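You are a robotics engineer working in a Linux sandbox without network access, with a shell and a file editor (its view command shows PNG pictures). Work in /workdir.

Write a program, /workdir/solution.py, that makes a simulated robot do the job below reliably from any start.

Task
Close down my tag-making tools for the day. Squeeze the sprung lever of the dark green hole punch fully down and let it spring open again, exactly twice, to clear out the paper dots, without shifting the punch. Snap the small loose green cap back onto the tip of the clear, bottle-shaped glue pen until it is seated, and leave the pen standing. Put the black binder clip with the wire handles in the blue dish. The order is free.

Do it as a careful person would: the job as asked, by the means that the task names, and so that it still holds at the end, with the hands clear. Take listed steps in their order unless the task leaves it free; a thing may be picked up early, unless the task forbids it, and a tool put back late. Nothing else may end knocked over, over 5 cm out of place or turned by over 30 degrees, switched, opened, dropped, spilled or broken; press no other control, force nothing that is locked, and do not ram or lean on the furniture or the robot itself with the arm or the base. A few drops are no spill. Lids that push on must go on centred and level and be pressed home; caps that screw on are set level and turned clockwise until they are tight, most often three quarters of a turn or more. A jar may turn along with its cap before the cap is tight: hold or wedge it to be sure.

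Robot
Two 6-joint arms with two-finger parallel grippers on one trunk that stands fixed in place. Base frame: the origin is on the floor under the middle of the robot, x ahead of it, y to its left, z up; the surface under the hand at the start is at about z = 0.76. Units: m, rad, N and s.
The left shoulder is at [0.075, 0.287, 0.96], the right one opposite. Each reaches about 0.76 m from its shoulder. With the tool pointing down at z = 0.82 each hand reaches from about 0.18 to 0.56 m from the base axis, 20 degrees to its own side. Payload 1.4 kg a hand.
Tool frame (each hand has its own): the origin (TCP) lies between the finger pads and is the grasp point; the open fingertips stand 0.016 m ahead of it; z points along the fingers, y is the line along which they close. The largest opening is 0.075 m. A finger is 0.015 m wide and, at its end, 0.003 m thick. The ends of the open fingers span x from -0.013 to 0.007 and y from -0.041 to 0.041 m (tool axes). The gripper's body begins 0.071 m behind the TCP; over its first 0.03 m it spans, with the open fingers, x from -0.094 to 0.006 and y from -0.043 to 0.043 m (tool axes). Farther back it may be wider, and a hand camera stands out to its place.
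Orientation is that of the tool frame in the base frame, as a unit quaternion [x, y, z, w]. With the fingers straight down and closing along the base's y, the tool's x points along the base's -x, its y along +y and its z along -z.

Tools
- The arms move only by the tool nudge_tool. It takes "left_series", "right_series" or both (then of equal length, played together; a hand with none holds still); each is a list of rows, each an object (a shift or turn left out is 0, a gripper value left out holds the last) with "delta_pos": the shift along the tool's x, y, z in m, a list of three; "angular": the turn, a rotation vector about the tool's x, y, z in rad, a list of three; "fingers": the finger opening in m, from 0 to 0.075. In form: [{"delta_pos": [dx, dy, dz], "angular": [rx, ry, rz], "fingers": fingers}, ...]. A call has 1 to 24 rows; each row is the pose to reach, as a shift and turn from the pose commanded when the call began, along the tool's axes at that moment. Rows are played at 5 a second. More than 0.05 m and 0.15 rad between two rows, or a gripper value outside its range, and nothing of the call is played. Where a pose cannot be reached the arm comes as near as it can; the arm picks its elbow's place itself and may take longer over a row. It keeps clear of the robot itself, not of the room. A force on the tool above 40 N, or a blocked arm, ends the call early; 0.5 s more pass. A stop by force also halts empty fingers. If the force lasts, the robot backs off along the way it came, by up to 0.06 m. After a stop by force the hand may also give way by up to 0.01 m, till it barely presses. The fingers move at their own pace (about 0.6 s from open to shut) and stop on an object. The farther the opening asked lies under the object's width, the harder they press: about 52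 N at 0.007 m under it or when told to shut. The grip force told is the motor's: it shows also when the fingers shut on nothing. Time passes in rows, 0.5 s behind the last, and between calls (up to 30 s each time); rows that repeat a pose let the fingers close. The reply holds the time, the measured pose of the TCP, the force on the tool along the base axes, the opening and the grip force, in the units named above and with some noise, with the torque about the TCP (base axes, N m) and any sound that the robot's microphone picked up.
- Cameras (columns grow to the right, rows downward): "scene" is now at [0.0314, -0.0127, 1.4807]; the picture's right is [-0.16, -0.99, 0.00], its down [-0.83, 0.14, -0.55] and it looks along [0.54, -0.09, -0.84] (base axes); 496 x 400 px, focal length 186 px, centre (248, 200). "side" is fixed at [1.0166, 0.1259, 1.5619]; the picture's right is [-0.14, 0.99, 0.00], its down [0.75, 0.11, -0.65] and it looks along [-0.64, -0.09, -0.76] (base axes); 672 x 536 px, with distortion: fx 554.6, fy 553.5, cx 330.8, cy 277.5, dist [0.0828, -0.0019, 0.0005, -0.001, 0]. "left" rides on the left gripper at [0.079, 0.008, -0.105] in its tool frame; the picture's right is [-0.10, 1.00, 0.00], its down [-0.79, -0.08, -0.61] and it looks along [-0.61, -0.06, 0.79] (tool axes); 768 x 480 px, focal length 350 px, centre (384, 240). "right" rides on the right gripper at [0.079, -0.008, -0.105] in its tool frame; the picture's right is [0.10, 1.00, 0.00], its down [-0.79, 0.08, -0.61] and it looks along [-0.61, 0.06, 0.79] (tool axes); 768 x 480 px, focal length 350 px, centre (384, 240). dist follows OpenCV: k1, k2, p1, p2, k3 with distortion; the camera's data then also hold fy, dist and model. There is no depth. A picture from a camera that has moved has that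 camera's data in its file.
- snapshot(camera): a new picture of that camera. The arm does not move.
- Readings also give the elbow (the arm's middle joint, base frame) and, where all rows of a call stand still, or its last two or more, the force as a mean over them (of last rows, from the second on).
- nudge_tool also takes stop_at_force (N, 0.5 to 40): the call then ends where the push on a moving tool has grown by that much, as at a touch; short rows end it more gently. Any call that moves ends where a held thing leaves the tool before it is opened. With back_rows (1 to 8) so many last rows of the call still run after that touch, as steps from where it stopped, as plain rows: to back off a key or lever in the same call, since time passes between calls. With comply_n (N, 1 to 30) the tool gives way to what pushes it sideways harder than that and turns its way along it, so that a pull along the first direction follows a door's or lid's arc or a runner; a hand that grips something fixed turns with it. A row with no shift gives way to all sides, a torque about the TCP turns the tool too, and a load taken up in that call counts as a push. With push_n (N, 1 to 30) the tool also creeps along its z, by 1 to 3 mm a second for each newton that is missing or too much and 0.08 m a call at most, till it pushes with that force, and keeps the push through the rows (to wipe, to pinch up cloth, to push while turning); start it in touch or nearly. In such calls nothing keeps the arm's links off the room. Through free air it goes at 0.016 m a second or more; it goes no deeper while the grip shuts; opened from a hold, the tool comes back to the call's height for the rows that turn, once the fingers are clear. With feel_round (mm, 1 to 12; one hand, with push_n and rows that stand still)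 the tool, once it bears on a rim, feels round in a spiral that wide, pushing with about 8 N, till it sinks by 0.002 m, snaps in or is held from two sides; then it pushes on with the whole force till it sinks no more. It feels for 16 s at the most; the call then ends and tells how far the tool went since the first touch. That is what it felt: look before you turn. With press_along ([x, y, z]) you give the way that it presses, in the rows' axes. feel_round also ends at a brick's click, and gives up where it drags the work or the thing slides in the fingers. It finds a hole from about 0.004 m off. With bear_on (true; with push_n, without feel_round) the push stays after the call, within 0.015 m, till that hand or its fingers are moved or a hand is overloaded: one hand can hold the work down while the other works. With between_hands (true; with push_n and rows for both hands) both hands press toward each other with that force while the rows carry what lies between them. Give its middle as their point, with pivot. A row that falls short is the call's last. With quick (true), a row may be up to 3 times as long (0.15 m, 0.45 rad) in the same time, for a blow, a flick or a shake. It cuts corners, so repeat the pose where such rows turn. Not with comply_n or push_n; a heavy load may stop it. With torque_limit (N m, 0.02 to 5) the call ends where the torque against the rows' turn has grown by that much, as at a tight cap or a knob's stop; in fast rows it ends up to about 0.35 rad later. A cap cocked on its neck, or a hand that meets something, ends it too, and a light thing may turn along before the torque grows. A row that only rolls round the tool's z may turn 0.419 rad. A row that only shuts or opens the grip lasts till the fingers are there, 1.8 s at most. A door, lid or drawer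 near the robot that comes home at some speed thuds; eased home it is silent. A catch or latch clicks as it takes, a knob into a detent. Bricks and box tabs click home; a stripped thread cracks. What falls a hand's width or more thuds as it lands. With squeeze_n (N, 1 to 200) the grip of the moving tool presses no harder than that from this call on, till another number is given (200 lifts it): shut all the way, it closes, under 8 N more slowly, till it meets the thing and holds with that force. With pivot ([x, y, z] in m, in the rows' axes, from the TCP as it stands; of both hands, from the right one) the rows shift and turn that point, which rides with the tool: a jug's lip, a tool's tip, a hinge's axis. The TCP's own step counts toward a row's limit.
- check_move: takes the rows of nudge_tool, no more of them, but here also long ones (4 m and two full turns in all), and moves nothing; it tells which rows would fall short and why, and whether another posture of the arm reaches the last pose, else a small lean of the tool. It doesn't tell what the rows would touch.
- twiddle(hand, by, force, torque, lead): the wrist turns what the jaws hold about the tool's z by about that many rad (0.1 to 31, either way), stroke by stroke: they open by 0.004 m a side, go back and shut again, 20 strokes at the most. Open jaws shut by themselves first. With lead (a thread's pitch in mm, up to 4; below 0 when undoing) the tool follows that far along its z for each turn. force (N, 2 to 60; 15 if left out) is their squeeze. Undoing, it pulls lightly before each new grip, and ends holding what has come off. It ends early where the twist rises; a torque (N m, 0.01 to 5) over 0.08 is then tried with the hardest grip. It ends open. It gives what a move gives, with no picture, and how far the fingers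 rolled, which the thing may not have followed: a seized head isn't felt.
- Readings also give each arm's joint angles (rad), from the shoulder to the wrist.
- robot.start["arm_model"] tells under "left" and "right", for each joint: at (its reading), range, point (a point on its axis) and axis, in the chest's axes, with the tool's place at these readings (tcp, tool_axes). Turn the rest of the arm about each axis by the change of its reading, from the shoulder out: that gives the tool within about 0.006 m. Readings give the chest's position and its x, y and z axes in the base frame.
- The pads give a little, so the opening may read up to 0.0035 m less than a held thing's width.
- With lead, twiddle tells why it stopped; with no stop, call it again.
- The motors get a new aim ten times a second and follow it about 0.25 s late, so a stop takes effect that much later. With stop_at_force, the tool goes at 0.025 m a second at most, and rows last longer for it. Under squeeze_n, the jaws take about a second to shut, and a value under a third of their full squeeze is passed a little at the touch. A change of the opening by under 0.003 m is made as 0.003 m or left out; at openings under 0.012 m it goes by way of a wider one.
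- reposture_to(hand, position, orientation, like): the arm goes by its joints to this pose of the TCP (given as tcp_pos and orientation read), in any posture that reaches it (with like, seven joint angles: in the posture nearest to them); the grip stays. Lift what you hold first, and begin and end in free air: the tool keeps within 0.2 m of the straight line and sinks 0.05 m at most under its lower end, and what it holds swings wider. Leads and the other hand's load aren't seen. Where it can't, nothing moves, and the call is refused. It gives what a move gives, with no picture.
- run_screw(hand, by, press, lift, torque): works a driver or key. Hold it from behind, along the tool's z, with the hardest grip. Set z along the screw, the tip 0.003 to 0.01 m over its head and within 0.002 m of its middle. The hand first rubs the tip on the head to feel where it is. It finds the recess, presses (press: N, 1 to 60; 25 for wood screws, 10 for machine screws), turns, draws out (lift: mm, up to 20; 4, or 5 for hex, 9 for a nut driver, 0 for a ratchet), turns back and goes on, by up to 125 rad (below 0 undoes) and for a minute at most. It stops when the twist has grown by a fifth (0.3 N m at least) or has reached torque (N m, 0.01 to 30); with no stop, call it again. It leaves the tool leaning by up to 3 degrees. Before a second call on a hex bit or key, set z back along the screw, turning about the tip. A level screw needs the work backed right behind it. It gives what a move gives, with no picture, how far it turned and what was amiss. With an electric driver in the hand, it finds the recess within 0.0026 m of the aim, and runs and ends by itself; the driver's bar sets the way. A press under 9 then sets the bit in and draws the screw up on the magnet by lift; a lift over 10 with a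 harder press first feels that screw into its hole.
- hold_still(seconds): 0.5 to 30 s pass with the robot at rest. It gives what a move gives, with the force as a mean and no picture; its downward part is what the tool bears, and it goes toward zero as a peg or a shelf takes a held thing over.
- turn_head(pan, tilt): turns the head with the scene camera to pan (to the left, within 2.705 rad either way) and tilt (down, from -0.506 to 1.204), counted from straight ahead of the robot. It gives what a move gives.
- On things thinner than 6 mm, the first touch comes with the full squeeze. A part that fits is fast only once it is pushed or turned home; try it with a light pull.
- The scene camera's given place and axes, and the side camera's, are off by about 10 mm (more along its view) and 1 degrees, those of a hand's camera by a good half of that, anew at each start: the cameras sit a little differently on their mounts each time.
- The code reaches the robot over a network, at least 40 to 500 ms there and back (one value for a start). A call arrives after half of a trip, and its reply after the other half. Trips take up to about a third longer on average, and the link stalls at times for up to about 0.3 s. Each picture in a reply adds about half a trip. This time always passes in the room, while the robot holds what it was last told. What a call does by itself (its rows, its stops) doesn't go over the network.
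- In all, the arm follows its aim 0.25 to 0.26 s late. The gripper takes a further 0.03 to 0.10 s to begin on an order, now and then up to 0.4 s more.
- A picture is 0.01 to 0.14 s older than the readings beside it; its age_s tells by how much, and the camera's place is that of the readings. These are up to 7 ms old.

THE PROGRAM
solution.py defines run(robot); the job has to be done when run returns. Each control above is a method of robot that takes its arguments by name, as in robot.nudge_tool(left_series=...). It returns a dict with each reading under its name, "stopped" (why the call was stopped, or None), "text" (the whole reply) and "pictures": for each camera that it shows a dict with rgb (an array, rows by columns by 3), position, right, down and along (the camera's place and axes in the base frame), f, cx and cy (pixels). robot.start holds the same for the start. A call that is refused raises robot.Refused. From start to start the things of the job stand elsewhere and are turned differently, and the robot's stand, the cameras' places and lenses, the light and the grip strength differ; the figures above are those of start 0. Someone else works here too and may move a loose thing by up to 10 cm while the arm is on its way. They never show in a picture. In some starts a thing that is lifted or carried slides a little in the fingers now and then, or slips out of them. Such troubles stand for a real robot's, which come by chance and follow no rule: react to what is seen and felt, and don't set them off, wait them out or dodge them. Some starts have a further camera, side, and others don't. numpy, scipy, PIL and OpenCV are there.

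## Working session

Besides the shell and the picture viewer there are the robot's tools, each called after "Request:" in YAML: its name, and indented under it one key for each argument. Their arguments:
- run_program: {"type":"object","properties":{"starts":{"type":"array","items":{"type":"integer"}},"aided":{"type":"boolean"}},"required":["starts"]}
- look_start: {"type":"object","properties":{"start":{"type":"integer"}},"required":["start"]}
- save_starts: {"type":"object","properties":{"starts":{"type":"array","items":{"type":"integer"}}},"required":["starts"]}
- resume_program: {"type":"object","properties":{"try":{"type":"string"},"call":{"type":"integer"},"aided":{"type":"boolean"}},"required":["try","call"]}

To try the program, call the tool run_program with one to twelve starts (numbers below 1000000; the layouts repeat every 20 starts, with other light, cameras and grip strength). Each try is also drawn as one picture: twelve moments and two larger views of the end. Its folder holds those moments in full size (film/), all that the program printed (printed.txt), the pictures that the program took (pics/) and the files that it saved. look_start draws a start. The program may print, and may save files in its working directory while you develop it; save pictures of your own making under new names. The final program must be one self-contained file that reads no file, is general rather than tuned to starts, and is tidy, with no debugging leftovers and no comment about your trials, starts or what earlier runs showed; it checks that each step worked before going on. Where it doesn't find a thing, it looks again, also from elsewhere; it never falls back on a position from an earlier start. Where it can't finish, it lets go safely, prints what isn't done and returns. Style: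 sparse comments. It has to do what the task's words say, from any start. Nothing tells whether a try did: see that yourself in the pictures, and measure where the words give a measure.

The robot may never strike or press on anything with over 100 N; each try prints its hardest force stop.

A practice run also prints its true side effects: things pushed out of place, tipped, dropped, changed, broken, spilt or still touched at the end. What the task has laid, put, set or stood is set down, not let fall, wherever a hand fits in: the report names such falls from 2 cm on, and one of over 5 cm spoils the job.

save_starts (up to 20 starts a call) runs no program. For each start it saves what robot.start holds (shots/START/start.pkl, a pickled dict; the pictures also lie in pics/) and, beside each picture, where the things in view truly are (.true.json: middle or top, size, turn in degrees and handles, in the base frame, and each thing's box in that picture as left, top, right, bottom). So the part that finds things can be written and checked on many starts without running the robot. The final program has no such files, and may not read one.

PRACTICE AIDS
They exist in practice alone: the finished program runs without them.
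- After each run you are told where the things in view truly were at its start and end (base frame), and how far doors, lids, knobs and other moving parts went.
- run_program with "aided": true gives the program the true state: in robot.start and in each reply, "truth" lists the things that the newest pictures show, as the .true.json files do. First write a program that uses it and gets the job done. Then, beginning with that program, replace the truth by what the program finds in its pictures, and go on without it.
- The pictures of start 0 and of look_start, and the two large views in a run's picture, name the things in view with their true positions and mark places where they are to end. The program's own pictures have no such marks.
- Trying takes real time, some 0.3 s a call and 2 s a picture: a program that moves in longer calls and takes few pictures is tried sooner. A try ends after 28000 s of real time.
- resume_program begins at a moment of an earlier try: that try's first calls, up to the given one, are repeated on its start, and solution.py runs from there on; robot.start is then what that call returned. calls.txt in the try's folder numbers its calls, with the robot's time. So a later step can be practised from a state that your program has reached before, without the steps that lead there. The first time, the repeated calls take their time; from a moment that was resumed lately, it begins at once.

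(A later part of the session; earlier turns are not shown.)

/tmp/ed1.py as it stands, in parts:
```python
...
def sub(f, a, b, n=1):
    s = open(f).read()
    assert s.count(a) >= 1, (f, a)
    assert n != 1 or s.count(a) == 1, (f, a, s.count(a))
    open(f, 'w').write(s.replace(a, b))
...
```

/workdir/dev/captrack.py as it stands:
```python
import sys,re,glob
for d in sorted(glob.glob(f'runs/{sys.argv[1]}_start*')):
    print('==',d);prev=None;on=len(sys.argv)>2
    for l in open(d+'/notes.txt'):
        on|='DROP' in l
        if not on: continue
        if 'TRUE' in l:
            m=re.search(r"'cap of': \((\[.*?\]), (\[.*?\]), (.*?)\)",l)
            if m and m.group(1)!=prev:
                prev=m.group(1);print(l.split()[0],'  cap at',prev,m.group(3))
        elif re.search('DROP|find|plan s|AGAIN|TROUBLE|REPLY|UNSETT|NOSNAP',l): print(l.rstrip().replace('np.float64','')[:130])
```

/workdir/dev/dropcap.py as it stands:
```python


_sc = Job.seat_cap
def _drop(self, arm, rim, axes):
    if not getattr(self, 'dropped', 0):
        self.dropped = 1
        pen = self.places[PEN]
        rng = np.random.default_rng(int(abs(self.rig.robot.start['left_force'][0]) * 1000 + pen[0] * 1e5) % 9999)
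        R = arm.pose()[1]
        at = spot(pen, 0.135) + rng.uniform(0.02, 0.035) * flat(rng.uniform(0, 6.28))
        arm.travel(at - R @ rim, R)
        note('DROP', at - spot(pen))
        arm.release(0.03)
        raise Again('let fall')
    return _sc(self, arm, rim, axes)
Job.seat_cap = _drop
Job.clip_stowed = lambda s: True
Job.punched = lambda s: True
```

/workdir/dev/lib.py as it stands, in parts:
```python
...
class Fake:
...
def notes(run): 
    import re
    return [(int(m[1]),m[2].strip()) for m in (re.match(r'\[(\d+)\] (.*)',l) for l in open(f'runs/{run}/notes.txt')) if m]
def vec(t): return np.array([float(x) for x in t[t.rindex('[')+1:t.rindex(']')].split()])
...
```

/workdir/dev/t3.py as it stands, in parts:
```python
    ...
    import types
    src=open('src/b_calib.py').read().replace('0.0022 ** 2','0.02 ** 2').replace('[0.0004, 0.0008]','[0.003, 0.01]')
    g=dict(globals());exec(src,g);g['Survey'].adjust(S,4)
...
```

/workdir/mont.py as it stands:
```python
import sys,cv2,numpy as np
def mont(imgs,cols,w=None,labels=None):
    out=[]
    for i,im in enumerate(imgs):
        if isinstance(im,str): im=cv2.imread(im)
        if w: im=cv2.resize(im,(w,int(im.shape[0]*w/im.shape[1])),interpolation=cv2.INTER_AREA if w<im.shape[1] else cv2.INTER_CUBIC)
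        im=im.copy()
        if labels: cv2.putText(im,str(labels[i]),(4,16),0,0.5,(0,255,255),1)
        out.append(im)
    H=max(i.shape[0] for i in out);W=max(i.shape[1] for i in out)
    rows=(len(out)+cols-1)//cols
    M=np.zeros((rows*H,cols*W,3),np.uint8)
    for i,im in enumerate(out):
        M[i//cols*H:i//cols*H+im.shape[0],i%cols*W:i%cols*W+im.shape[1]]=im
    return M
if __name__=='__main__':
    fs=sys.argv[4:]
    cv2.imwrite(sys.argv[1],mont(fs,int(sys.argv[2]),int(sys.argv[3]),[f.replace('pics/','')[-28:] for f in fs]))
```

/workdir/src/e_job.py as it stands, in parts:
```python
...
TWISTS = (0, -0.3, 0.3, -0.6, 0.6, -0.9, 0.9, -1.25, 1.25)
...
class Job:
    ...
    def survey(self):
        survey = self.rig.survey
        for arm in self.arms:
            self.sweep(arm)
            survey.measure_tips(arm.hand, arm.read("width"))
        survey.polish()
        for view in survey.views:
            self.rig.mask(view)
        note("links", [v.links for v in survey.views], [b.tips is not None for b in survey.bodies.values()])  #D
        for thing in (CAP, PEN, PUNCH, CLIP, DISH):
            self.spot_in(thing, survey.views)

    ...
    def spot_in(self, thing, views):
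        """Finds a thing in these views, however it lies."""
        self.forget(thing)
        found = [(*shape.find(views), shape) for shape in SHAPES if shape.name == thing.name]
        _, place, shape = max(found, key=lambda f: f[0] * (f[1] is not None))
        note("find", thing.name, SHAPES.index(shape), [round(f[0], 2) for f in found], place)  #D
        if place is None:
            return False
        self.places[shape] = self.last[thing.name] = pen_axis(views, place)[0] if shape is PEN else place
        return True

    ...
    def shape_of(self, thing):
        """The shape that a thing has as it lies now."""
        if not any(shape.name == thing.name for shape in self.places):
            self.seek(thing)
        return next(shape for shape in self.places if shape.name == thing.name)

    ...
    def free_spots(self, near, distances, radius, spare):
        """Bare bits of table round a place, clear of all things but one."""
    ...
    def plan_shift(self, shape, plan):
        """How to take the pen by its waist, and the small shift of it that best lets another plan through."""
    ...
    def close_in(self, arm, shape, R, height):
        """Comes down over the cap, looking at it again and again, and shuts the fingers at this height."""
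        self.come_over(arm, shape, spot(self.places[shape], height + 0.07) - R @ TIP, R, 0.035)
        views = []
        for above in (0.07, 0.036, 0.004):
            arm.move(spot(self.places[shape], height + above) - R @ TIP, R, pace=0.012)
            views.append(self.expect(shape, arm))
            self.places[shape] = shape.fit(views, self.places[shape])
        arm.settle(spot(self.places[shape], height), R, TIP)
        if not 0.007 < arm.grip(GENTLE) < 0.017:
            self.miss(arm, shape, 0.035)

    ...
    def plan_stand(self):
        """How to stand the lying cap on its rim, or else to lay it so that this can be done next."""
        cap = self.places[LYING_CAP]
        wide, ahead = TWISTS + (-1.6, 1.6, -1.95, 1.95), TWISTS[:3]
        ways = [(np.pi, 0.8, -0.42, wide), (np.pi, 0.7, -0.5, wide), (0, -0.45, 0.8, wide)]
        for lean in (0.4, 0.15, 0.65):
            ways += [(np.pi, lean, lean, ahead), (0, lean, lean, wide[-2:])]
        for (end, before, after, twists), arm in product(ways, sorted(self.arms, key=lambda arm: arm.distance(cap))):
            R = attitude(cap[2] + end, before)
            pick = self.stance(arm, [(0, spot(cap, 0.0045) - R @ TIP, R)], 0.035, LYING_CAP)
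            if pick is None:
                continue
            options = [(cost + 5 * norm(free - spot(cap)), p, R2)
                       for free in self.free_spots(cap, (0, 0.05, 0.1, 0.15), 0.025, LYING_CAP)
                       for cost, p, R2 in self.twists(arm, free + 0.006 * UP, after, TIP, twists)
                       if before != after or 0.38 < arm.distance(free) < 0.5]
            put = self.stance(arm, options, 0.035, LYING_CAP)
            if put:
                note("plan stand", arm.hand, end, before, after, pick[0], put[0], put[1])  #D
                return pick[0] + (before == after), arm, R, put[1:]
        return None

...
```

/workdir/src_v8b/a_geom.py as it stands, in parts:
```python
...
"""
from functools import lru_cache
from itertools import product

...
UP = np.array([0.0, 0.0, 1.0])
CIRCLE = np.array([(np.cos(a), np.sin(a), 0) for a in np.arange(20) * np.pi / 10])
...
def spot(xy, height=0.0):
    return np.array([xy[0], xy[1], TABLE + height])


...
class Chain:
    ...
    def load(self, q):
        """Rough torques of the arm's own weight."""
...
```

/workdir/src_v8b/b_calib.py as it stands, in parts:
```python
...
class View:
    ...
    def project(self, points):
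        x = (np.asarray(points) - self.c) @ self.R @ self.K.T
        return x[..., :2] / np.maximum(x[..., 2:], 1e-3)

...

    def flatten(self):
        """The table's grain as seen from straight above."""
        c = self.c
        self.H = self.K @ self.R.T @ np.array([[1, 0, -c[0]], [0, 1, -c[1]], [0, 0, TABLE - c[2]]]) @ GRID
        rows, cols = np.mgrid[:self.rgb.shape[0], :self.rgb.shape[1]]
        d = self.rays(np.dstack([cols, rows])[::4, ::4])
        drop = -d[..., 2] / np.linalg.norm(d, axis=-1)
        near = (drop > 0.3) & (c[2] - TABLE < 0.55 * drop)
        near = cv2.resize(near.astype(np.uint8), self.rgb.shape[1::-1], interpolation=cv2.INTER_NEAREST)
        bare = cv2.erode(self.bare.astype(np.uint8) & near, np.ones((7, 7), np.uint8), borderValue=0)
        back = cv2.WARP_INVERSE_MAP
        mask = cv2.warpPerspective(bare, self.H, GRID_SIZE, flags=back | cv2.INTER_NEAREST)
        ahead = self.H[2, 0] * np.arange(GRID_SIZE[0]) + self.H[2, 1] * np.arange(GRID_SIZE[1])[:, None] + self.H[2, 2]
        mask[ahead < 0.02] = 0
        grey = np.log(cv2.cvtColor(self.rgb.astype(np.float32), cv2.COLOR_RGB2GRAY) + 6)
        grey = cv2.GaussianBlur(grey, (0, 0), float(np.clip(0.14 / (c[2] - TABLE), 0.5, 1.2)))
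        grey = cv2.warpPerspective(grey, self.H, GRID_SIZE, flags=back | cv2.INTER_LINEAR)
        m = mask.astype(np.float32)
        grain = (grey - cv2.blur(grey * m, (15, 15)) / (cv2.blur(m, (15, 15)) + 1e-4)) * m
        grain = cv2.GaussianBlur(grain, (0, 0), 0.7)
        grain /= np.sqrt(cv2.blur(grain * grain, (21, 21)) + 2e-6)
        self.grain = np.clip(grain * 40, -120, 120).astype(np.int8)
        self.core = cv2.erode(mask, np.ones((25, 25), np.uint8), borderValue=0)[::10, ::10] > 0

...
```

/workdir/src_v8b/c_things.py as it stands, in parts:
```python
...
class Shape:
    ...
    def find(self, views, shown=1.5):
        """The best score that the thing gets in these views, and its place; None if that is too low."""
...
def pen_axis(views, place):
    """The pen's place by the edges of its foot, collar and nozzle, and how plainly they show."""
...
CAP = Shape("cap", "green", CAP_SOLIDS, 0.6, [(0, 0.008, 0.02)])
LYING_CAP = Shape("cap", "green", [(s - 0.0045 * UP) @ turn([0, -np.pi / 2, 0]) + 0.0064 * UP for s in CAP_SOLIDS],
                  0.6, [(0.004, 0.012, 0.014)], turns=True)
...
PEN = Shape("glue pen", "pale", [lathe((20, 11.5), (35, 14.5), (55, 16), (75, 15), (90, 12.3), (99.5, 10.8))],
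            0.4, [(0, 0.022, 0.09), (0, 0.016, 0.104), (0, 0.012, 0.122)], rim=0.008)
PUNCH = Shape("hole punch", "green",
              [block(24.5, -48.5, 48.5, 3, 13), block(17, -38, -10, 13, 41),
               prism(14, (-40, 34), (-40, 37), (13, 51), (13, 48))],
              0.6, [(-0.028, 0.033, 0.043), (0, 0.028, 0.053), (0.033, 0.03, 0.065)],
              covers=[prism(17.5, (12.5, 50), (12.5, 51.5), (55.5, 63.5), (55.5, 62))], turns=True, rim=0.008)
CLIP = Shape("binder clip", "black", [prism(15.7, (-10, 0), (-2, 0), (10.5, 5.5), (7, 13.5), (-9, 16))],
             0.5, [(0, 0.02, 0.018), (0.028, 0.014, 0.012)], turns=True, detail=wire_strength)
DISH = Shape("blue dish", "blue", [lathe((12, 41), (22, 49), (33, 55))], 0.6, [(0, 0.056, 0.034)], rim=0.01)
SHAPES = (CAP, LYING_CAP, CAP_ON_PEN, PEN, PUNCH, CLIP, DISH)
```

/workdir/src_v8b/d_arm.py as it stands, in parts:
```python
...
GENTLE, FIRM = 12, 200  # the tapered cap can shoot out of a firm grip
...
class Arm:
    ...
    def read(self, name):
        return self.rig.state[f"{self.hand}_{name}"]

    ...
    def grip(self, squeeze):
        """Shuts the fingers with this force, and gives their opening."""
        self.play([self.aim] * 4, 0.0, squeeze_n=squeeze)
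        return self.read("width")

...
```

```bash
cd /workdir; cat > /tmp/e92.py <<'E'
exec(open('/tmp/ed1.py').read())
sub('src/a_geom.py',"from functools import lru_cache\n","from copy import copy\nfrom functools import lru_cache\n")
sub('src/b_calib.py','''    def flatten(self):
''','''    def without(self, points):
        """This view, less what a convex thing covers."""
        view = copy(self)
        if np.all((points - self.c) @ self.R[:, 2] > 0.02):
            hull = cv2.convexHull(np.round(self.project(points)).astype(np.int32))
            view.clear = cv2.fillConvexPoly(self.clear.copy(), hull, 0)
        return view

    def flatten(self):
''')
f='src/e_job.py'
sub(f,"for thing in (CAP, PEN, PUNCH, CLIP, DISH):","for thing in (PEN, CAP, PUNCH, CLIP, DISH):")
sub(f,'''        found = [(*shape.find(views), shape) for shape in SHAPES if shape.name == thing.name]
''','''        past_pen = [view.without(spot(self.places[PEN]) + PEN.points) if PEN in self.places else view for view in views]
        found = [(*shape.find(past_pen if shape in (CAP, LYING_CAP) else views), shape)
                 for shape in SHAPES if shape.name == thing.name]
''')
E
python3 /tmp/e92.py; cat > dev/t73.py <<'E'
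exec(open('dev/lib.py').read())
def mk(run):
    V=load(run);job=Job(Fake(V.L[0][2]))
    for a in job.arms:
        a.body=V.bodies[a.hand];a.allowed=lambda q,f:True
    job.take_up=lambda arm:arm
    job.rig.survey.views=[V[i] for i in V.calls[:16]]
    for c,t in notes(run):
        if c==34 and t.startswith('find') and 'None' not in t:
            job.places[SHAPES[int(t.split('[')[0].split()[-1])]]=vec(t)
    return V,job
if __name__=='__main__':
  for run,first in (('059_start7431',66),('059_start7438',63),('059_start7442',59)):
    V,job=mk(run);vs=[V[c] for c in V.calls if c>=first][:3]
    job.spot_in(CAP,vs);sh=job.shape_of(CAP);plan=job.plan_stand if sh is LYING_CAP else job.plan_cap
    print('direct',bool(plan()))
    print('spots',[(f-spot(job.places[PEN]))[:2].round(3) for f in job.free_spots(job.places[PEN],[0.038],0.018,PEN)])
    r=job.plan_shift(sh,plan);print('shift',r and r[-1])
E
python3 dev/t73.py
```

```text
find cap 1 [np.float64(0.77), np.float64(0.89), 0.6] [ 0.512 -0.091  3.525]
direct False
spots [array([0.038, 0.   ]), array([0.033, 0.019]), array([0.019, 0.033]), array([0.   , 0.038]), array([-0.019,  0.033]), array([-0.033,  0.019]), array([-0.038,  0.   ]), array([-0.033, -0.019])]
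shift None
find cap 0 [np.float64(0.85), np.float64(0.75), 0.6] [0.446 0.001 0.   ]
plan cap None
direct False
spots [array([0.038, 0.   ]), array([0.033, 0.019]), array([0.019, 0.033]), array([0.   , 0.038]), array([-0.019,  0.033]), array([-0.033,  0.019]), array([-0.038,  0.   ]), array([-0.033, -0.019]), array([ 0.033, -0.019])]
plan cap (2.3979967863845335, 'right', array([ 0.005,  0.659, -0.752]))
plan cap (np.float64(2.2948038119912595), 'right', array([ 0.2  ,  0.628, -0.752]))
plan cap (np.float64(2.66452834462315), 'right', array([-0.221,  0.621, -0.752]))
plan cap (np.float64(2.7496339601655038), 'right', array([ 0.332,  0.477, -0.814]))
plan cap (np.float64(3.2802954628852956), 'right', array([-0.221,  0.621, -0.752]))
shift [0.019 0.033 0.   ]
find cap 1 [np.float64(0.66), np.float64(0.86), 0.6] [0.395 0.1   2.962]
direct False
spots [array([0.038, 0.   ]), array([0.033, 0.019]), array([-0.033,  0.019]), array([-0.038,  0.   ]), array([-0.033, -0.019]), array([-0.019, -0.033]), array([ 0.   , -0.038]), array([ 0.019, -0.033]), array([ 0.033, -0.019])]
plan stand left 3.141592653589793 0.8 -0.42 0.6528548891853424 0.96 [0.399 0.108 0.779]
plan stand left 3.141592653589793 0.8 -0.42 0.6947126916099479 0.96 [0.399 0.108 0.779]
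plan stand left 3.141592653589793 0.8 -0.42 0.6528548891853424 0.96 [0.399 0.108 0.779]
plan stand left 3.141592653589793 0.8 -0.42 0.6528548891853424 0.96 [0.399 0.108 0.779]
shift [ 0.    -0.038  0.   ]
```

```bash
cd /workdir; cat > /tmp/e93.py <<'E'
exec(open('/tmp/ed1.py').read())
f='src/e_job.py'
sub(f,'''            ways += [(np.pi, lean, lean, ahead), (0, lean, lean, wide[-2:])]
''','''            ways += [(np.pi, lean, lean, ahead), (0, lean, lean, wide[-2:])]
        ways += [(end + skew, 0.7, 0.7, TWISTS) for skew in (-0.45, 0.45, -0.9, 0.9) for end in (np.pi, 0)]
''')
sub(f,"if not 0.007 < arm.grip(GENTLE) < 0.017:","if not 0.007 < arm.grip(GENTLE) < (0.021 if shape is LYING_CAP else 0.017):")
sub(f,"return pick[0] + (before == after), arm, R, put[1:]","return pick[0] + (before == after) + 2 * abs(np.sin(end)), arm, R, put[1:]")
E
python3 /tmp/e93.py; python3 dev/t73.py | grep -v spots | head -9; ./build.sh dev/rec.py dev/dropcap.py
```

```text
find cap 1 [np.float64(0.77), np.float64(0.89), 0.6] [ 0.512 -0.091  3.525]
direct False
plan stand right 4.0415926535897935 0.7 0.7 0.9044911484625596 0.6099999999999999 [ 0.507 -0.147  0.78 ]
plan stand right 4.0415926535897935 0.7 0.7 0.7135599694985991 0.6099999999999999 [ 0.507 -0.147  0.78 ]
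shift [0.019 0.033 0.   ]
find cap 0 [np.float64(0.85), np.float64(0.75), 0.6] [0.446 0.001 0.   ]
plan cap None
direct False
plan cap (2.3979967863845335, 'right', array([ 0.005,  0.659, -0.752]))
```

Request:
run_program:
  starts: [7431,7438,7442,7432,7434,7437]
  aided: true

```text
start 7431: the program ran to its end; ended at 293 s after 189 calls; force stops 0; side effects: none; picture: runs/060_start7431/film.png
truly, at the start (base frame, m): punch lever middle [0.333, -0.191, 0.81], turned to -0.0 degrees (shut 0.0, open 22.0); glue pen middle [0.484, -0.078, 0.817], turned -177.0 degrees; binder clip middle [0.452, 0.066, 0.768], turned -134.0 degrees; blue sorting dish middle [0.532, 0.134, 0.776], turned 154.0 degrees; one-hole punch middle [0.322, -0.18, 0.78], turned -135.0 degrees; cap of the glue pen middle [0.481, -0.014, 0.769], turned -135.0 degrees; stapler arm middle [0.461, -0.359, 0.774], turned to -0.0 degrees (shut 0.0, open 7.0); staple magazine middle [0.444, -0.373, 0.774], turned to -0.0 degrees (shut 0.0, open 4.0); rose-gold stapler middle [0.437, -0.382, 0.774], turned -32.0 degrees; cream hang card with a checked header middle [0.582, -0.235, 0.762], turned -130.0 degrees; brown kraft card middle [0.475, -0.388, 0.76], turned -101.0 degrees; plain white card middle [0.608, -0.244, 0.76], turned -142.0 degrees; aged tan card middle [0.547, -0.356, 0.761], turned -180.0 degrees; strip of white gauze middle [0.223, -0.477, 0.761], its own corners [[0.257, -0.412, 0.761], [0.16, -0.521, 0.76], [0.187, -0.544, 0.76], [0.283, -0.434, 0.762]], 96% lying open; blue side tab of the game carton middle [0.661, -0.14, 0.772], turned to -0.0 degrees (shut -5.0, open 150.0); strip of tape backing middle [0.555, -0.381, 0.762], its own corners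 [[0.557, -0.366, 0.763], [0.546, -0.392, 0.762], [0.552, -0.396, 0.762], [0.564, -0.368, 0.763]], 100% lying open
truly, at the end (base frame, m): punch lever middle [0.333, -0.191, 0.81], turned to -0.0 degrees (shut 0.0, open 22.0); glue pen middle [0.485, -0.078, 0.817], turned -176.0 degrees; binder clip middle [0.452, 0.066, 0.768], turned -134.0 degrees; blue sorting dish middle [0.532, 0.134, 0.776], turned 154.0 degrees; strip of white gauze middle [0.223, -0.477, 0.761], its own corners [[0.257, -0.412, 0.761], [0.16, -0.521, 0.76], [0.187, -0.544, 0.76], [0.283, -0.434, 0.762]], 96% lying open; art brush middle [0.35, -0.612, 0.765], turned -45.0 degrees; rose-gold stapler middle [0.437, -0.382, 0.774], turned -32.0 degrees; staple magazine middle [0.444, -0.373, 0.774], turned to -0.0 degrees (shut 0.0, open 4.0); pale yellow card middle [0.456, -0.495, 0.76], turned -141.0 degrees; stapler arm middle [0.461, -0.359, 0.774], turned to -0.0 degrees (shut 0.0, open 7.0); brown kraft card middle [0.475, -0.388, 0.76], turned -101.0 degrees; cut-out tea card middle [0.488, -0.555, 0.764], turned -149.0 degrees; open white scrap box middle [0.512, -0.565, 0.782], turned -139.0 degrees; narrow dust flap of the white box middle [0.553, -0.515, 0.81], turned to -0.0 degrees (shut 155.0, open 0.0); one-hole punch middle [0.322, -0.18, 0.78], turned -135.0 degrees; piece of inked corrugated board middle [0.55, -0.486, 0.762], turned -135.0 degrees
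truly, parts that move: punch lever turns from 0 (shut) to 22 (open) degrees: -0 at the start, -0 to -0 on the way, -0 at the end; stapler arm turns from 0 (shut) to 7 (open) degrees: -0 at the start, -0 to -0 on the way, -0 at the end; staple magazine turns from 0 (shut) to 4 (open) degrees: -0 at the start, -0 to -0 on the way, -0 at the end; blue side tab of the game carton turns from -5 (shut) to 150 (open) degrees: -0 at the start, -0.1 to -0 on the way, -0.1 at the end; narrow dust flap of the white box turns from 155 (shut) to 0 (open) degrees: -0 at the start, -0 to -0 on the way, -0 at the end; barcode flap of the game carton turns from -5 (shut) to 150 (open) degrees: -0 at the start, -0.2 to -0 on the way, -0.2 at the end

start 7438: the program ran to its end; ended at 171 s after 134 calls; force stops 0; side effects: none; picture: runs/060_start7438/film.png
truly, at the start (base frame, m): punch lever middle [0.297, -0.085, 0.81], turned to -0.0 degrees (shut 0.0, open 22.0); glue pen middle [0.455, 0.021, 0.817], turned -166.0 degrees; binder clip middle [0.39, 0.163, 0.768], turned -33.0 degrees; blue sorting dish middle [0.666, 0.378, 0.776], turned -180.0 degrees; art brush middle [0.315, -0.506, 0.765], turned -45.0 degrees; pale yellow card middle [0.421, -0.389, 0.76], turned -141.0 degrees; rose-gold stapler middle [0.402, -0.276, 0.774], turned -32.0 degrees; cut-out tea card middle [0.452, -0.449, 0.764], turned -149.0 degrees; staple magazine middle [0.408, -0.267, 0.774], turned to -0.0 degrees (shut 0.0, open 4.0); narrow dust flap of the white box middle [0.518, -0.409, 0.81], turned to -0.0 degrees (shut 155.0, open 0.0); open white scrap box middle [0.477, -0.459, 0.782], turned -139.0 degrees; cap of the glue pen middle [0.445, 0.092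, 0.769], turned -135.0 degrees; stapler arm middle [0.426, -0.253, 0.774], turned to -0.0 degrees (shut 0.0, open 7.0); brown kraft card middle [0.439, -0.282, 0.76], turned -101.0 degrees; cut-out ticket card middle [0.49, -0.489, 0.764], turned -123.0 degrees; strip of peeled liner middle [0.51, -0.39, 0.764], turned -152.0 degrees
truly, at the end (base frame, m): punch lever middle [0.297, -0.085, 0.81], turned to -0.0 degrees (shut 0.0, open 22.0); glue pen middle [0.456, 0.018, 0.817], turned -166.0 degrees; binder clip middle [0.39, 0.163, 0.768], turned -33.0 degrees; blue sorting dish middle [0.666, 0.378, 0.776], turned -180.0 degrees; art brush middle [0.315, -0.506, 0.765], turned -45.0 degrees; pale yellow card middle [0.421, -0.389, 0.76], turned -141.0 degrees; cut-out tea card middle [0.452, -0.449, 0.764], turned -149.0 degrees; open white scrap box middle [0.477, -0.459, 0.782], turned -139.0 degrees; rose-gold stapler middle [0.402, -0.276, 0.774], turned -32.0 degrees; cut-out ticket card middle [0.49, -0.489, 0.764], turned -123.0 degrees; narrow dust flap of the white box middle [0.518, -0.409, 0.81], turned to -0.0 degrees (shut 155.0, open 0.0); cap of the craft glue middle [0.574, -0.433, 0.884], turned 177.0 degrees; staple magazine middle [0.408, -0.267, 0.774], turned to -0.0 degrees (shut 0.0, open 4.0); strip of peeled liner middle [0.51, -0.39, 0.764], turned -152.0 degrees; piece of inked corrugated board middle [0.515, -0.38, 0.762], turned -135.0 degrees; brown kraft card middle [0.439, -0.282, 0.76], turned -101.0 degrees
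truly, parts that move: punch lever turns from 0 (shut) to 22 (open) degrees: -0 at the start, -0 to -0 on the way, -0 at the end; staple magazine turns from 0 (shut) to 4 (open) degrees: -0 at the start, -0 to -0 on the way, -0 at the end; narrow dust flap of the white box turns from 155 (shut) to 0 (open) degrees: -0 at the start, -0 to -0 on the way, -0 at the end; stapler arm turns from 0 (shut) to 7 (open) degrees: -0 at the start, -0 to -0 on the way, -0 at the end; blue side tab of the game carton turns from -5 (shut) to 150 (open) degrees: -0 at the start, -0 to -0 on the way, -0 at the end; barcode flap of the game carton turns from -5 (shut) to 150 (open) degrees: -0 at the start, -0 to -0 on the way, -0 at the end

start 7442: the program ran to its end; ended at 314 s after 184 calls; force stops 0; side effects: none; picture: runs/060_start7442/film.png
truly, at the start (base frame, m): punch lever middle [0.297, -0.156, 0.81], turned to -0.0 degrees (shut 0.0, open 22.0); glue pen middle [0.387, 0.057, 0.817], turned -159.0 degrees; binder clip middle [0.5, 0.138, 0.768], turned 18.0 degrees; blue sorting dish middle [0.615, 0.086, 0.776], turned 20.0 degrees; one-hole punch middle [0.286, -0.145, 0.78], turned -135.0 degrees; cap of the glue pen middle [0.445, 0.021, 0.769], turned -135.0 degrees; stapler arm middle [0.426, -0.324, 0.774], turned to -0.0 degrees (shut 0.0, open 7.0); staple magazine middle [0.408, -0.338, 0.774], turned to -0.0 degrees (shut 0.0, open 4.0); rose-gold stapler middle [0.402, -0.347, 0.774], turned -32.0 degrees; cream hang card with a checked header middle [0.547, -0.199, 0.762], turned -130.0 degrees; brown kraft card middle [0.439, -0.353, 0.76], turned -101.0 degrees; plain white card middle [0.573, -0.209, 0.76], turned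 -142.0 degrees; aged tan card middle [0.512, -0.32, 0.761], turned -180.0 degrees; blue side tab of the game carton middle [0.626, -0.104, 0.772], turned to -0.0 degrees (shut -5.0, open 150.0); strip of tape backing middle [0.52, -0.346, 0.762], its own corners [[0.522, -0.331, 0.763], [0.51, -0.357, 0.762], [0.517, -0.361, 0.762], [0.528, -0.333, 0.763]], 100% lying open; thin torn strip middle [0.561, -0.347, 0.76], its own corners [[0.565, -0.325, 0.76], [0.546, -0.367, 0.76], [0.549, -0.369, 0.76], [0.565, -0.349, 0.76]], 100% lying open
truly, at the end (base frame, m): punch lever middle [0.297, -0.156, 0.81], turned to -0.0 degrees (shut 0.0, open 22.0); glue pen middle [0.386, 0.058, 0.817], turned -159.0 degrees; binder clip middle [0.5, 0.138, 0.768], turned 18.0 degrees; blue sorting dish middle [0.615, 0.086, 0.776], turned 20.0 degrees; art brush middle [0.315, -0.576, 0.765], turned -45.0 degrees; pale yellow card middle [0.421, -0.46, 0.76], turned -141.0 degrees; rose-gold stapler middle [0.402, -0.347, 0.774], turned -32.0 degrees; staple magazine middle [0.408, -0.338, 0.774], turned to -0.0 degrees (shut 0.0, open 4.0); cut-out tea card middle [0.452, -0.519, 0.764], turned -149.0 degrees; open white scrap box middle [0.477, -0.53, 0.782], turned -139.0 degrees; stapler arm middle [0.426, -0.324, 0.774], turned to -0.0 degrees (shut 0.0, open 7.0); brown kraft card middle [0.439, -0.353, 0.76], turned -101.0 degrees; narrow dust flap of the white box middle [0.518, -0.48, 0.81], turned to -0.0 degrees (shut 155.0, open 0.0); cut-out ticket card middle [0.49, -0.56, 0.764], turned -123.0 degrees; cap of the craft glue middle [0.574, -0.503, 0.884], turned 177.0 degrees; strip of peeled liner middle [0.51, -0.461, 0.764], turned -152.0 degrees
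truly, parts that move: punch lever turns from 0 (shut) to 22 (open) degrees: -0 at the start, -0 to -0 on the way, -0 at the end; stapler arm turns from 0 (shut) to 7 (open) degrees: -0 at the start, -0 to -0 on the way, -0 at the end; staple magazine turns from 0 (shut) to 4 (open) degrees: -0 at the start, -0 to -0 on the way, -0 at the end; blue side tab of the game carton turns from -5 (shut) to 150 (open) degrees: -0 at the start, -0 to -0 on the way, -0 at the end; narrow dust flap of the white box turns from 155 (shut) to 0 (open) degrees: -0 at the start, -0 to -0 on the way, -0 at the end; barcode flap of the game carton turns from -5 (shut) to 150 (open) degrees: -0 at the start, -0 to -0 on the way, -0 at the end

start 7432: the program ran to its end; ended at 532 s after 363 calls; force stops 0; side effects: none; picture: runs/060_start7432/film.png
truly, at the start (base frame, m): punch lever middle [0.262, -0.191, 0.81], turned to -0.0 degrees (shut 0.0, open 22.0); glue pen middle [0.347, -0.17, 0.817], turned 0.0 degrees; binder clip middle [0.546, 0.045, 0.768], turned -134.0 degrees; blue sorting dish middle [0.537, 0.198, 0.776], turned -37.0 degrees; one-hole punch middle [0.251, -0.18, 0.78], turned -135.0 degrees; stapler arm middle [0.39, -0.359, 0.774], turned to -0.0 degrees (shut 0.0, open 7.0); cap of the glue pen middle [0.41, -0.014, 0.769], turned -135.0 degrees; staple magazine middle [0.373, -0.373, 0.774], turned to -0.0 degrees (shut 0.0, open 4.0); rose-gold stapler middle [0.366, -0.382, 0.774], turned -32.0 degrees; cream hang card with a checked header middle [0.511, -0.235, 0.762], turned -130.0 degrees; brown kraft card middle [0.404, -0.388, 0.76], turned -101.0 degrees; aged tan card middle [0.477, -0.356, 0.761], turned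 -180.0 degrees; plain white card middle [0.538, -0.244, 0.76], turned -142.0 degrees; strip of tape backing middle [0.485, -0.381, 0.762], its own corners [[0.486, -0.366, 0.763], [0.475, -0.392, 0.762], [0.482, -0.396, 0.762], [0.493, -0.368, 0.763]], 100% lying open; thin torn strip middle [0.525, -0.383, 0.76], its own corners [[0.53, -0.36, 0.76], [0.511, -0.402, 0.76], [0.514, -0.405, 0.76], [0.53, -0.384, 0.76]], 100% lying open; windmill postage stamp middle [0.587, -0.266, 0.762], turned -131.0 degrees
truly, at the end (base frame, m): punch lever middle [0.262, -0.191, 0.81], turned to -0.0 degrees (shut 0.0, open 22.0); glue pen middle [0.308, -0.171, 0.817], turned 1.0 degrees; binder clip middle [0.546, 0.045, 0.768], turned -134.0 degrees; blue sorting dish middle [0.537, 0.198, 0.776], turned -37.0 degrees; strip of white gauze middle [0.152, -0.477, 0.761], its own corners [[0.186, -0.412, 0.761], [0.089, -0.521, 0.76], [0.116, -0.544, 0.76], [0.213, -0.434, 0.762]], 96% lying open; rose-gold stapler middle [0.366, -0.382, 0.774], turned -32.0 degrees; pale yellow card middle [0.385, -0.495, 0.76], turned -141.0 degrees; art brush middle [0.279, -0.612, 0.765], turned -45.0 degrees; staple magazine middle [0.373, -0.373, 0.774], turned to -0.0 degrees (shut 0.0, open 4.0); stapler arm middle [0.39, -0.359, 0.774], turned to -0.0 degrees (shut 0.0, open 7.0); brown kraft card middle [0.404, -0.388, 0.76], turned -101.0 degrees; cut-out tea card middle [0.417, -0.555, 0.764], turned -149.0 degrees; narrow dust flap of the white box middle [0.482, -0.515, 0.81], turned to -0.0 degrees (shut 155.0, open 0.0); open white scrap box middle [0.442, -0.565, 0.782], turned -139.0 degrees; cap of the craft glue middle [0.539, -0.539, 0.884], turned 177.0 degrees; piece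 of inked corrugated board middle [0.479, -0.486, 0.762], turned -135.0 degrees
truly, parts that move: punch lever turns from 0 (shut) to 22 (open) degrees: -0 at the start, -0 to -0 on the way, -0 at the end; stapler arm turns from 0 (shut) to 7 (open) degrees: -0 at the start, -0 to -0 on the way, -0 at the end; staple magazine turns from 0 (shut) to 4 (open) degrees: -0 at the start, -0 to -0 on the way, -0 at the end; narrow dust flap of the white box turns from 155 (shut) to 0 (open) degrees: -0 at the start, -0 to -0 on the way, -0 at the end; barcode flap of the game carton turns from -5 (shut) to 150 (open) degrees: -0 at the start, -0 to -0 on the way, -0 at the end; blue side tab of the game carton turns from -5 (shut) to 150 (open) degrees: -0 at the start, -0 to -0 on the way, -0 at the end

start 7434: the program ran to its end; ended at 174 s after 130 calls; force stops 0; side effects: none; picture: runs/060_start7434/film.png
truly, at the start (base frame, m): punch lever middle [0.333, -0.12, 0.81], turned to -0.0 degrees (shut 0.0, open 22.0); glue pen middle [0.557, 0.014, 0.817], turned -157.0 degrees; binder clip middle [0.409, 0.108, 0.768], turned -82.0 degrees; blue sorting dish middle [0.566, 0.215, 0.776], turned -118.0 degrees; one-hole punch middle [0.322, -0.11, 0.78], turned -135.0 degrees; cap of the glue pen middle [0.481, 0.057, 0.769], turned -135.0 degrees; staple magazine middle [0.444, -0.302, 0.774], turned to -0.0 degrees (shut 0.0, open 4.0); stapler arm middle [0.461, -0.288, 0.774], turned to -0.0 degrees (shut 0.0, open 7.0); rose-gold stapler middle [0.437, -0.311, 0.774], turned -32.0 degrees; brown kraft card middle [0.475, -0.318, 0.76], turned -101.0 degrees; cream hang card with a checked header middle [0.582, -0.164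, 0.762], turned -130.0 degrees; aged tan card middle [0.547, -0.285, 0.761], turned -180.0 degrees; strip of white gauze middle [0.223, -0.407, 0.761], its own corners [[0.257, -0.341, 0.761], [0.16, -0.45, 0.76], [0.187, -0.473, 0.76], [0.283, -0.363, 0.762]], 96% lying open; plain white card middle [0.608, -0.173, 0.76], turned -142.0 degrees; strip of tape backing middle [0.555, -0.31, 0.762], its own corners [[0.557, -0.296, 0.763], [0.546, -0.321, 0.762], [0.552, -0.326, 0.762], [0.564, -0.298, 0.763]], 100% lying open; pale yellow card middle [0.456, -0.424, 0.76], turned -141.0 degrees
truly, at the end (base frame, m): punch lever middle [0.333, -0.12, 0.81], turned to -0.0 degrees (shut 0.0, open 22.0); glue pen middle [0.561, 0.011, 0.817], turned -158.0 degrees; binder clip middle [0.409, 0.108, 0.768], turned -82.0 degrees; blue sorting dish middle [0.566, 0.215, 0.776], turned -118.0 degrees; strip of white gauze middle [0.223, -0.407, 0.761], its own corners [[0.257, -0.341, 0.761], [0.16, -0.45, 0.76], [0.187, -0.473, 0.76], [0.283, -0.363, 0.762]], 96% lying open; art brush middle [0.35, -0.541, 0.765], turned -45.0 degrees; pale yellow card middle [0.456, -0.424, 0.76], turned -141.0 degrees; rose-gold stapler middle [0.437, -0.311, 0.774], turned -32.0 degrees; cut-out tea card middle [0.488, -0.484, 0.764], turned -149.0 degrees; staple magazine middle [0.444, -0.302, 0.774], turned to -0.0 degrees (shut 0.0, open 4.0); open white scrap box middle [0.513, -0.495, 0.782], turned -139.0 degrees; narrow dust flap of the white box middle [0.553, -0.444, 0.81], turned to -0.0 degrees (shut 155.0, open 0.0); stapler arm middle [0.461, -0.288, 0.774], turned to -0.0 degrees (shut 0.0, open 7.0); cut-out ticket card middle [0.525, -0.524, 0.764], turned -123.0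 degrees; brown kraft card middle [0.475, -0.318, 0.76], turned -101.0 degrees; cap of the craft glue middle [0.609, -0.468, 0.884], turned 177.0 degrees
truly, parts that move: punch lever turns from 0 (shut) to 22 (open) degrees: -0 at the start, -0 to -0 on the way, -0 at the end; staple magazine turns from 0 (shut) to 4 (open) degrees: -0 at the start, -0 to -0 on the way, -0 at the end; stapler arm turns from 0 (shut) to 7 (open) degrees: -0 at the start, -0 to -0 on the way, -0 at the end; narrow dust flap of the white box turns from 155 (shut) to 0 (open) degrees: -0 at the start, -0 to -0 on the way, -0 at the end; blue side tab of the game carton turns from -5 (shut) to 150 (open) degrees: -0 at the start, -0 to -0 on the way, -0 at the end; barcode flap of the game carton turns from -5 (shut) to 150 (open) degrees: -0 at the start, -0 to -0 on the way, -0 at the end

start 7437: the program ran to its end; ended at 305 s after 191 calls; force stops 0; side effects: none; picture: runs/060_start7437/film.png
truly, at the start (base frame, m): punch lever middle [0.297, -0.085, 0.81], turned to -0.0 degrees (shut 0.0, open 22.0); glue pen middle [0.365, 0.067, 0.817], turned -97.0 degrees; binder clip middle [0.644, 0.193, 0.768], turned 85.0 degrees; blue sorting dish middle [0.545, 0.284, 0.776], turned -149.0 degrees; one-hole punch middle [0.286, -0.074, 0.78], turned -135.0 degrees; cap of the glue pen middle [0.445, 0.092, 0.769], turned -135.0 degrees; stapler arm middle [0.426, -0.253, 0.774], turned to -0.0 degrees (shut 0.0, open 7.0); staple magazine middle [0.408, -0.267, 0.774], turned to -0.0 degrees (shut 0.0, open 4.0); rose-gold stapler middle [0.402, -0.276, 0.774], turned -32.0 degrees; brown kraft card middle [0.439, -0.282, 0.76], turned -101.0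 degrees; cream hang card with a checked header middle [0.547, -0.128, 0.762], turned -130.0 degrees; aged tan card middle [0.512, -0.25, 0.761], turned -180.0 degrees; plain white card middle [0.573, -0.138, 0.76], turned -142.0 degrees; strip of tape backing middle [0.52, -0.275, 0.762], its own corners [[0.522, -0.26, 0.763], [0.51, -0.286, 0.762], [0.517, -0.29, 0.762], [0.528, -0.262, 0.763]], 100% lying open; blue side tab of the game carton middle [0.626, -0.033, 0.772], turned to -0.0 degrees (shut -5.0, open 150.0); barcode flap of the game carton middle [0.665, 0.045, 0.772], turned to -0.0 degrees (shut -5.0, open 150.0)
truly, at the end (base frame, m): punch lever middle [0.297, -0.085, 0.81], turned to -0.0 degrees (shut 0.0, open 22.0); glue pen middle [0.325, 0.07, 0.817], turned -96.0 degrees; binder clip middle [0.644, 0.193, 0.768], turned 85.0 degrees; blue sorting dish middle [0.545, 0.284, 0.776], turned -149.0 degrees; art brush middle [0.315, -0.506, 0.765], turned -45.0 degrees; pale yellow card middle [0.421, -0.389, 0.76], turned -141.0 degrees; cut-out tea card middle [0.452, -0.449, 0.764], turned -149.0 degrees; open white scrap box middle [0.477, -0.459, 0.782], turned -139.0 degrees; rose-gold stapler middle [0.402, -0.276, 0.774], turned -32.0 degrees; cut-out ticket card middle [0.49, -0.489, 0.764], turned -123.0 degrees; narrow dust flap of the white box middle [0.518, -0.409, 0.81], turned to -0.0 degrees (shut 155.0, open 0.0); staple magazine middle [0.408, -0.267, 0.774], turned to -0.0 degrees (shut 0.0, open 4.0); cap of the craft glue middle [0.574, -0.433, 0.884], turned 177.0 degrees; strip of peeled liner middle [0.51, -0.39, 0.764], turned -152.0 degrees; brown kraft card middle [0.439, -0.282, 0.76], turned -101.0 degrees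; piece of inked corrugated board middle [0.515, -0.38, 0.762], turned -135.0 degrees
truly, parts that move: punch lever turns from 0 (shut) to 22 (open) degrees: -0 at the start, -0 to -0 on the way, -0 at the end; stapler arm turns from 0 (shut) to 7 (open) degrees: -0 at the start, -0 to -0 on the way, -0 at the end; staple magazine turns from 0 (shut) to 4 (open) degrees: -0 at the start, -0 to -0 on the way, -0 at the end; blue side tab of the game carton turns from -5 (shut) to 150 (open) degrees: -0 at the start, -0 to -0 on the way, -0 at the end; barcode flap of the game carton turns from -5 (shut) to 150 (open) degrees: -0 at the start, -0 to -0 on the way, -0 at the end; narrow dust flap of the white box turns from 155 (shut) to 0 (open) degrees: -0 at the start, -0 to -0 on the way, -0 at the end
```

```bash
cd /workdir; python3 dev/captrack.py 060 | cut -c1-110
```

```text
== runs/060_start7431
[60] DROP [ 0.0226 -0.0077  0.135 ]
[61] REPLY ['heard: thud']
[61] AGAIN let fall
[65]   cap at [0.533, -0.161, 0.766] -162.0
[69] find cap 1 [0.6, (0.72), 0.6] [ 0.5512 -0.1543  5.1915]
[72] plan stand right 2.691592653589793 0.7 0.7 0.0 0.6100000000000002 [ 0.4964 -0.1606  0.78  ]
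[95]   cap at [0.476, -0.165, 0.765] 130.0
[99] find cap 1 [(0.74), (0.91), 0.6] [ 0.498  -0.1591  4.0613]
[101] plan stand right 3.141592653589793 0.8 -0.42 0.6528548891853424 0.96 [ 0.5005 -0.168   0.7792]
[128]   cap at [0.48, -0.168, 0.769] 81.0
[132] find cap 0 [(0.85), (0.73), 0.6] [ 0.5002 -0.1657  0.    ]
[151]   cap at [0.48, -0.169, 0.769] 83.0
[162]   cap at [0.484, -0.079, 0.887] 93.0
[178] REPLY ['heard: snap']
[186]   cap at [0.485, -0.078, 0.87] 93.0
== runs/060_start7432
[61] DROP [0.0164 0.0119 0.135 ]
[62] REPLY ['heard: thud']
[62] AGAIN let fall
[66]   cap at [0.37, -0.154, 0.769] -116.0
[70] find cap 0 [(0.9), (0.77), 0.6] [ 0.3724 -0.1546  0.    ]
[94] plan shift right [ 0.3976  0.1764 -0.9004] [-0.038  0.     0.   ]
[120] find glue pen 3 [(0.72)] [ 0.3097 -0.1721  0.    ]
[141]   cap at [0.37, -0.153, 0.77] -116.0
[148]   cap at [0.307, -0.171, 0.889] -131.0
[151]   cap at [0.241, -0.153, 0.921] -167.0
[153]   cap at [0.248, -0.191, 0.918] -132.0
[155]   cap at [0.304, -0.208, 0.921] -98.0
[155] find glue pen 3 [(0.67)] [ 0.31   -0.1731  0.    ]
[162]   cap at [0.308, -0.171, 0.886] -132.0
[165]   cap at [0.242, -0.153, 0.921] -167.0
[167]   cap at [0.248, -0.191, 0.918] -132.0
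[169]   cap at [0.304, -0.208, 0.92] -98.0
[169] find glue pen 3 [(0.66)] [ 0.31   -0.1729  0.    ]
[169] AGAIN the cap did not snap on
[180]   cap at [0.37, -0.153, 0.769] -116.0
[184] find cap 0 [(0.9), (0.77), 0.6] [ 0.3718 -0.1546  0.    ]
[203]   cap at [0.37, -0.154, 0.77] -116.0
[213]   cap at [0.309, -0.171, 0.887] -132.0
[216]   cap at [0.243, -0.153, 0.922] -166.0
[218]   cap at [0.249, -0.19, 0.919] -132.0
[220]   cap at [0.305, -0.207, 0.923] -97.0
[220] find glue pen 3 [(0.67)] [ 0.3097 -0.173   0.    ]
[226]   cap at [0.308, -0.172, 0.887] -132.0
[229]   cap at [0.242, -0.152, 0.922] -166.0
[231]   cap at [0.249, -0.191, 0.919] -131.0
[233]   cap at [0.304, -0.208, 0.921] -97.0
[233] find glue pen 3 [(0.67)] [ 0.3097 -0.1732  0.    ]
[233] AGAIN the cap did not snap on
[243]   cap at [0.37, -0.154, 0.769] -116.0
[247] find cap 0 [(0.9), (0.76), 0.6] [ 0.372  -0.1554  0.    ]
[273]   cap at [0.308, -0.171, 0.885] -132.0
[276]   cap at [0.244, -0.153, 0.921] -167.0
[278]   cap at [0.25, -0.19, 0.919] -132.0
[280]   cap at [0.306, -0.206, 0.922] -98.0
[280] find glue pen 3 [(0.68)] [ 0.3097 -0.173   0.    ]
[285]   cap at [0.308, -0.171, 0.887] -132.0
[288]   cap at [0.243, -0.154, 0.92] -166.0
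[290]   cap at [0.251, -0.19, 0.918] -131.0
[292]   cap at [0.306, -0.206, 0.92] -96.0
[292] find glue pen 3 [(0.66)] [ 0.3102 -0.1727  0.    ]
[292] AGAIN the cap did not snap on
[300]   UNSETTLED [-0.1 -0.5 -2.5 -0.1 -4.5 -0.8]
[306]   cap at [0.371, -0.154, 0.769] -117.0
[310] find cap 0 [(0.91), (0.76), 0.6] [ 0.3732 -0.1549  0.    ]
[327]   cap at [0.371, -0.153, 0.769] -117.0
[334]   cap at [0.308, -0.171, 0.89] -132.0
[349] REPLY ['heard: snap']
[359]   cap at [0.308, -0.171, 0.87] -132.0
== runs/060_start7434
[62] DROP [-0.0168  0.0273  0.135 ]
[63] REPLY ['heard: thud']
[63] AGAIN let fall
[66]   cap at [0.539, 0.043, 0.769] -135.0
[70] find cap 0 [(0.89), (0.77), 0.6] [0.5402 0.0461 0.    ]
[99]   cap at [0.557, 0.015, 0.889] -102.0
[118] REPLY ['heard: snap']
[127]   cap at [0.561, 0.011, 0.87] -103.0
== runs/060_start7437
[60] DROP [0.0271 0.0158 0.135 ]
[61] REPLY ['heard: thud']
[61] AGAIN let fall
[65]   cap at [0.392, 0.082, 0.769] -134.0
[69] find cap 0 [0.6, 0.6, 0.6] None
[85] find cap 0 [(0.87), (0.81), 0.6] [0.3868 0.0888 0.    ]
[111] plan shift left [ 0.3464 -0.2631 -0.9004] [-0.038  0.     0.   ]
[134] find glue pen 3 [(0.76)] [0.3199 0.0745 0.    ]
[154]   cap at [0.393, 0.082, 0.769] -128.0
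[162]   cap at [0.326, 0.071, 0.889] -153.0
[165]   cap at [0.325, 0.071, 0.887] -153.0
[179] REPLY ['heard: snap']
[188]   cap at [0.325, 0.07, 0.87] -153.0
== runs/060_start7438
[61] DROP [-0.0299  0.0052  0.135 ]
[62] REPLY ['heard: thud']
[62] AGAIN let fall
[65]   cap at [0.424, 0.026, 0.769] -133.0
[69] find cap 0 [(0.89), (0.76), 0.6] [0.4174 0.0283 0.    ]
[98]   cap at [0.453, 0.02, 0.888] -148.0
[105]   cap at [0.454, 0.021, 0.887] -148.0
[123] REPLY ['heard: snap']
[131]   cap at [0.456, 0.018, 0.87] -148.0
== runs/060_start7442
[58] DROP [0.019  0.0133 0.135 ]
[59] REPLY ['heard: thud']
[59] AGAIN let fall
[62]   cap at [0.37, 0.096, 0.765] -165.0
[66] find cap 1 [(0.73), (0.91), 0.6] [0.3768 0.0909 1.8876]
[68] REPLY ['left hand would fall short: row 6 (row 6: joint 4 at its end (1 is at the shoulder); short by 0.0
[69] plan stand left 3.141592653589793 0.8 -0.42 0.7469642051954644 1.0 [0.4082 0.1407 0.7792]
[85] find glue pen 3 [(0.82)] [0.3921 0.0548 0.    ]
[85] AGAIN the glue pen did not show in its place
[88] REPLY ['left hand would fall short: row 6 (row 6: joint 4 at its end (1 is at the shoulder); short by 0.0
[89] REPLY ['left hand would fall short: row 6 (row 6: joint 4 at its end (1 is at the shoulder); short by 0.0
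[90] REPLY ['left hand would fall short: row 6 (row 6: joint 4 at its end (1 is at the shoulder); short by 0.0
[91] plan stand left 3.141592653589793 0.8 -0.42 0.7086274856852125 1.0 [0.4082 0.1414 0.7792]
[118]   UNSETTLED [ 0.6  0.3 -2.   4.1 -3.3 -1.8]
[123]   cap at [0.4, 0.14, 0.769] -25.0
[127] find cap 0 [(0.91), (0.77), 0.6] [0.4056 0.1388 0.    ]
[146]   cap at [0.4, 0.141, 0.769] -25.0
[156]   cap at [0.387, 0.058, 0.888] -37.0
[172] REPLY ['heard: snap']
[181]   cap at [0.386, 0.058, 0.87] -37.0
```

```bash
cd /workdir; grep -v TRUE runs/060_start7432/notes.txt | awk -F'[][]' '$2>=120 && $2<=340' | grep -E "axis|off|held|plan" | cut -c1-120 | head -40; grep -v TRUE runs/060_start7442/notes.txt | awk -F'[][]' '$2>=70 && $2<=86' | cut -c1-120
cat > dev/t74.py <<'E'
exec(open('dev/lib.py').read())
V=load('060_start7432');ims=[]
for c in (148,162,213,334):
    v=V[c];pen=np.array([0.3098,-0.1728,0]);seen,pl=pen_axis([v],pen);print(c,pl,(seen-pen)*1000)
    im=v.rgb[...,::-1].copy()
    for pp,col in ((pen,(0,0,255)),(seen,(255,0,0))):
      for z,r in ((0,11),(93.3,10.8),(99.3,10.8),(113,1)):
        uv=v.project(spot(pp)+CIRCLE*r/1000+z/1000*UP)
        for u in uv: cv2.circle(im,tuple(u.astype(int)),1,col,-1)
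    u=v.project(spot(pen,0.07)).astype(int)
    im=cv2.copyMakeBorder(im,200,200,200,200,0)
    ims.append(cv2.resize(im[u[1]+60:u[1]+340,u[0]+110:u[0]+290][::-1,::-1],None,fx=2,fy=2))
cv2.imwrite('v/a.png',np.hstack(ims))
E
python3 dev/t74.py
```

```text
[124] plan cap (np.float64(2.1904207815088332), 'right', array([ 0.1473,  0.1333, -0.9801]))
[141]   held 0.99 [-0.  -0.8] 0.0109 0.97
[148]   held 0.98 [0.3 0.2] 0.0109 0.97
[148]   axis 0.27 [3.  1.5 0. ]
[162]   held 0.97 [-0.1  1.8] 0.0105 0.8
[162]   axis 0.24 [2.5  2.25 0.  ]
[188] plan cap (np.float64(2.244062702837658), 'right', array([ 0.1472,  0.1334, -0.9801]))
[203]   held 0.99 [ 0.3 -0.9] 0.0109 0.98
[213]   held 0.97 [-0.2  0.7] 0.0105 0.91
[213]   axis 0.25 [2.5 2.  0. ]
[226]   held 0.97 [-0.1  0.9] 0.0105 0.9
[226]   axis 0.24 [3.   2.75 0.  ]
[251] plan cap (np.float64(2.214033897034947), 'right', array([ 0.1475,  0.133 , -0.9801]))
[265]   held 0.99 [ 0. -1.] 0.0109 0.98
[273]   held 0.97 [-0.1  1.8] 0.0105 0.8
[273]   axis 0.27 [3.  2.5 0. ]
[285]   held 0.97 [-0.1  1.7] 0.0105 0.8
[285]   axis 0.23 [-1.  -0.5  0. ]
[314] plan cap (np.float64(2.1681490372439995), 'right', array([ 0.1476,  0.133 , -0.9801]))
[327]   held 0.99 [0.2 0.1] 0.0109 0.99
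[334]   held 0.97 [-0.  0.] 0.0109 0.97
[334]   axis 0.29 [-0.25 -0.5   0.  ]
[334]   off -0.3
[71]   check glue pen 0.76 1.0 [-0.1 -0.5  0. ] 0.76
[75]   check cap 0.94 1.0 [ -0.    0.6 -15.8] 0.92
[75]     beside glue pen 0.53 1.0
[77]   check cap 0.93 1.0 [ 0.1 -0.  -3.9] 0.93
[77]     beside glue pen 0.41 1.0
[85] find glue pen 3 [np.float64(0.82)] [0.3921 0.0548 0.    ]
[85] AGAIN the glue pen did not show in its place
148 0.27076220199970497 [3.5 2.  0. ]
162 0.24490996237472662 [3.   2.25 0.  ]
213 0.25802080318054454 [3.25 2.   0.  ]
334 0.29101811594666477 [ 0.5 -0.5  0. ]
```

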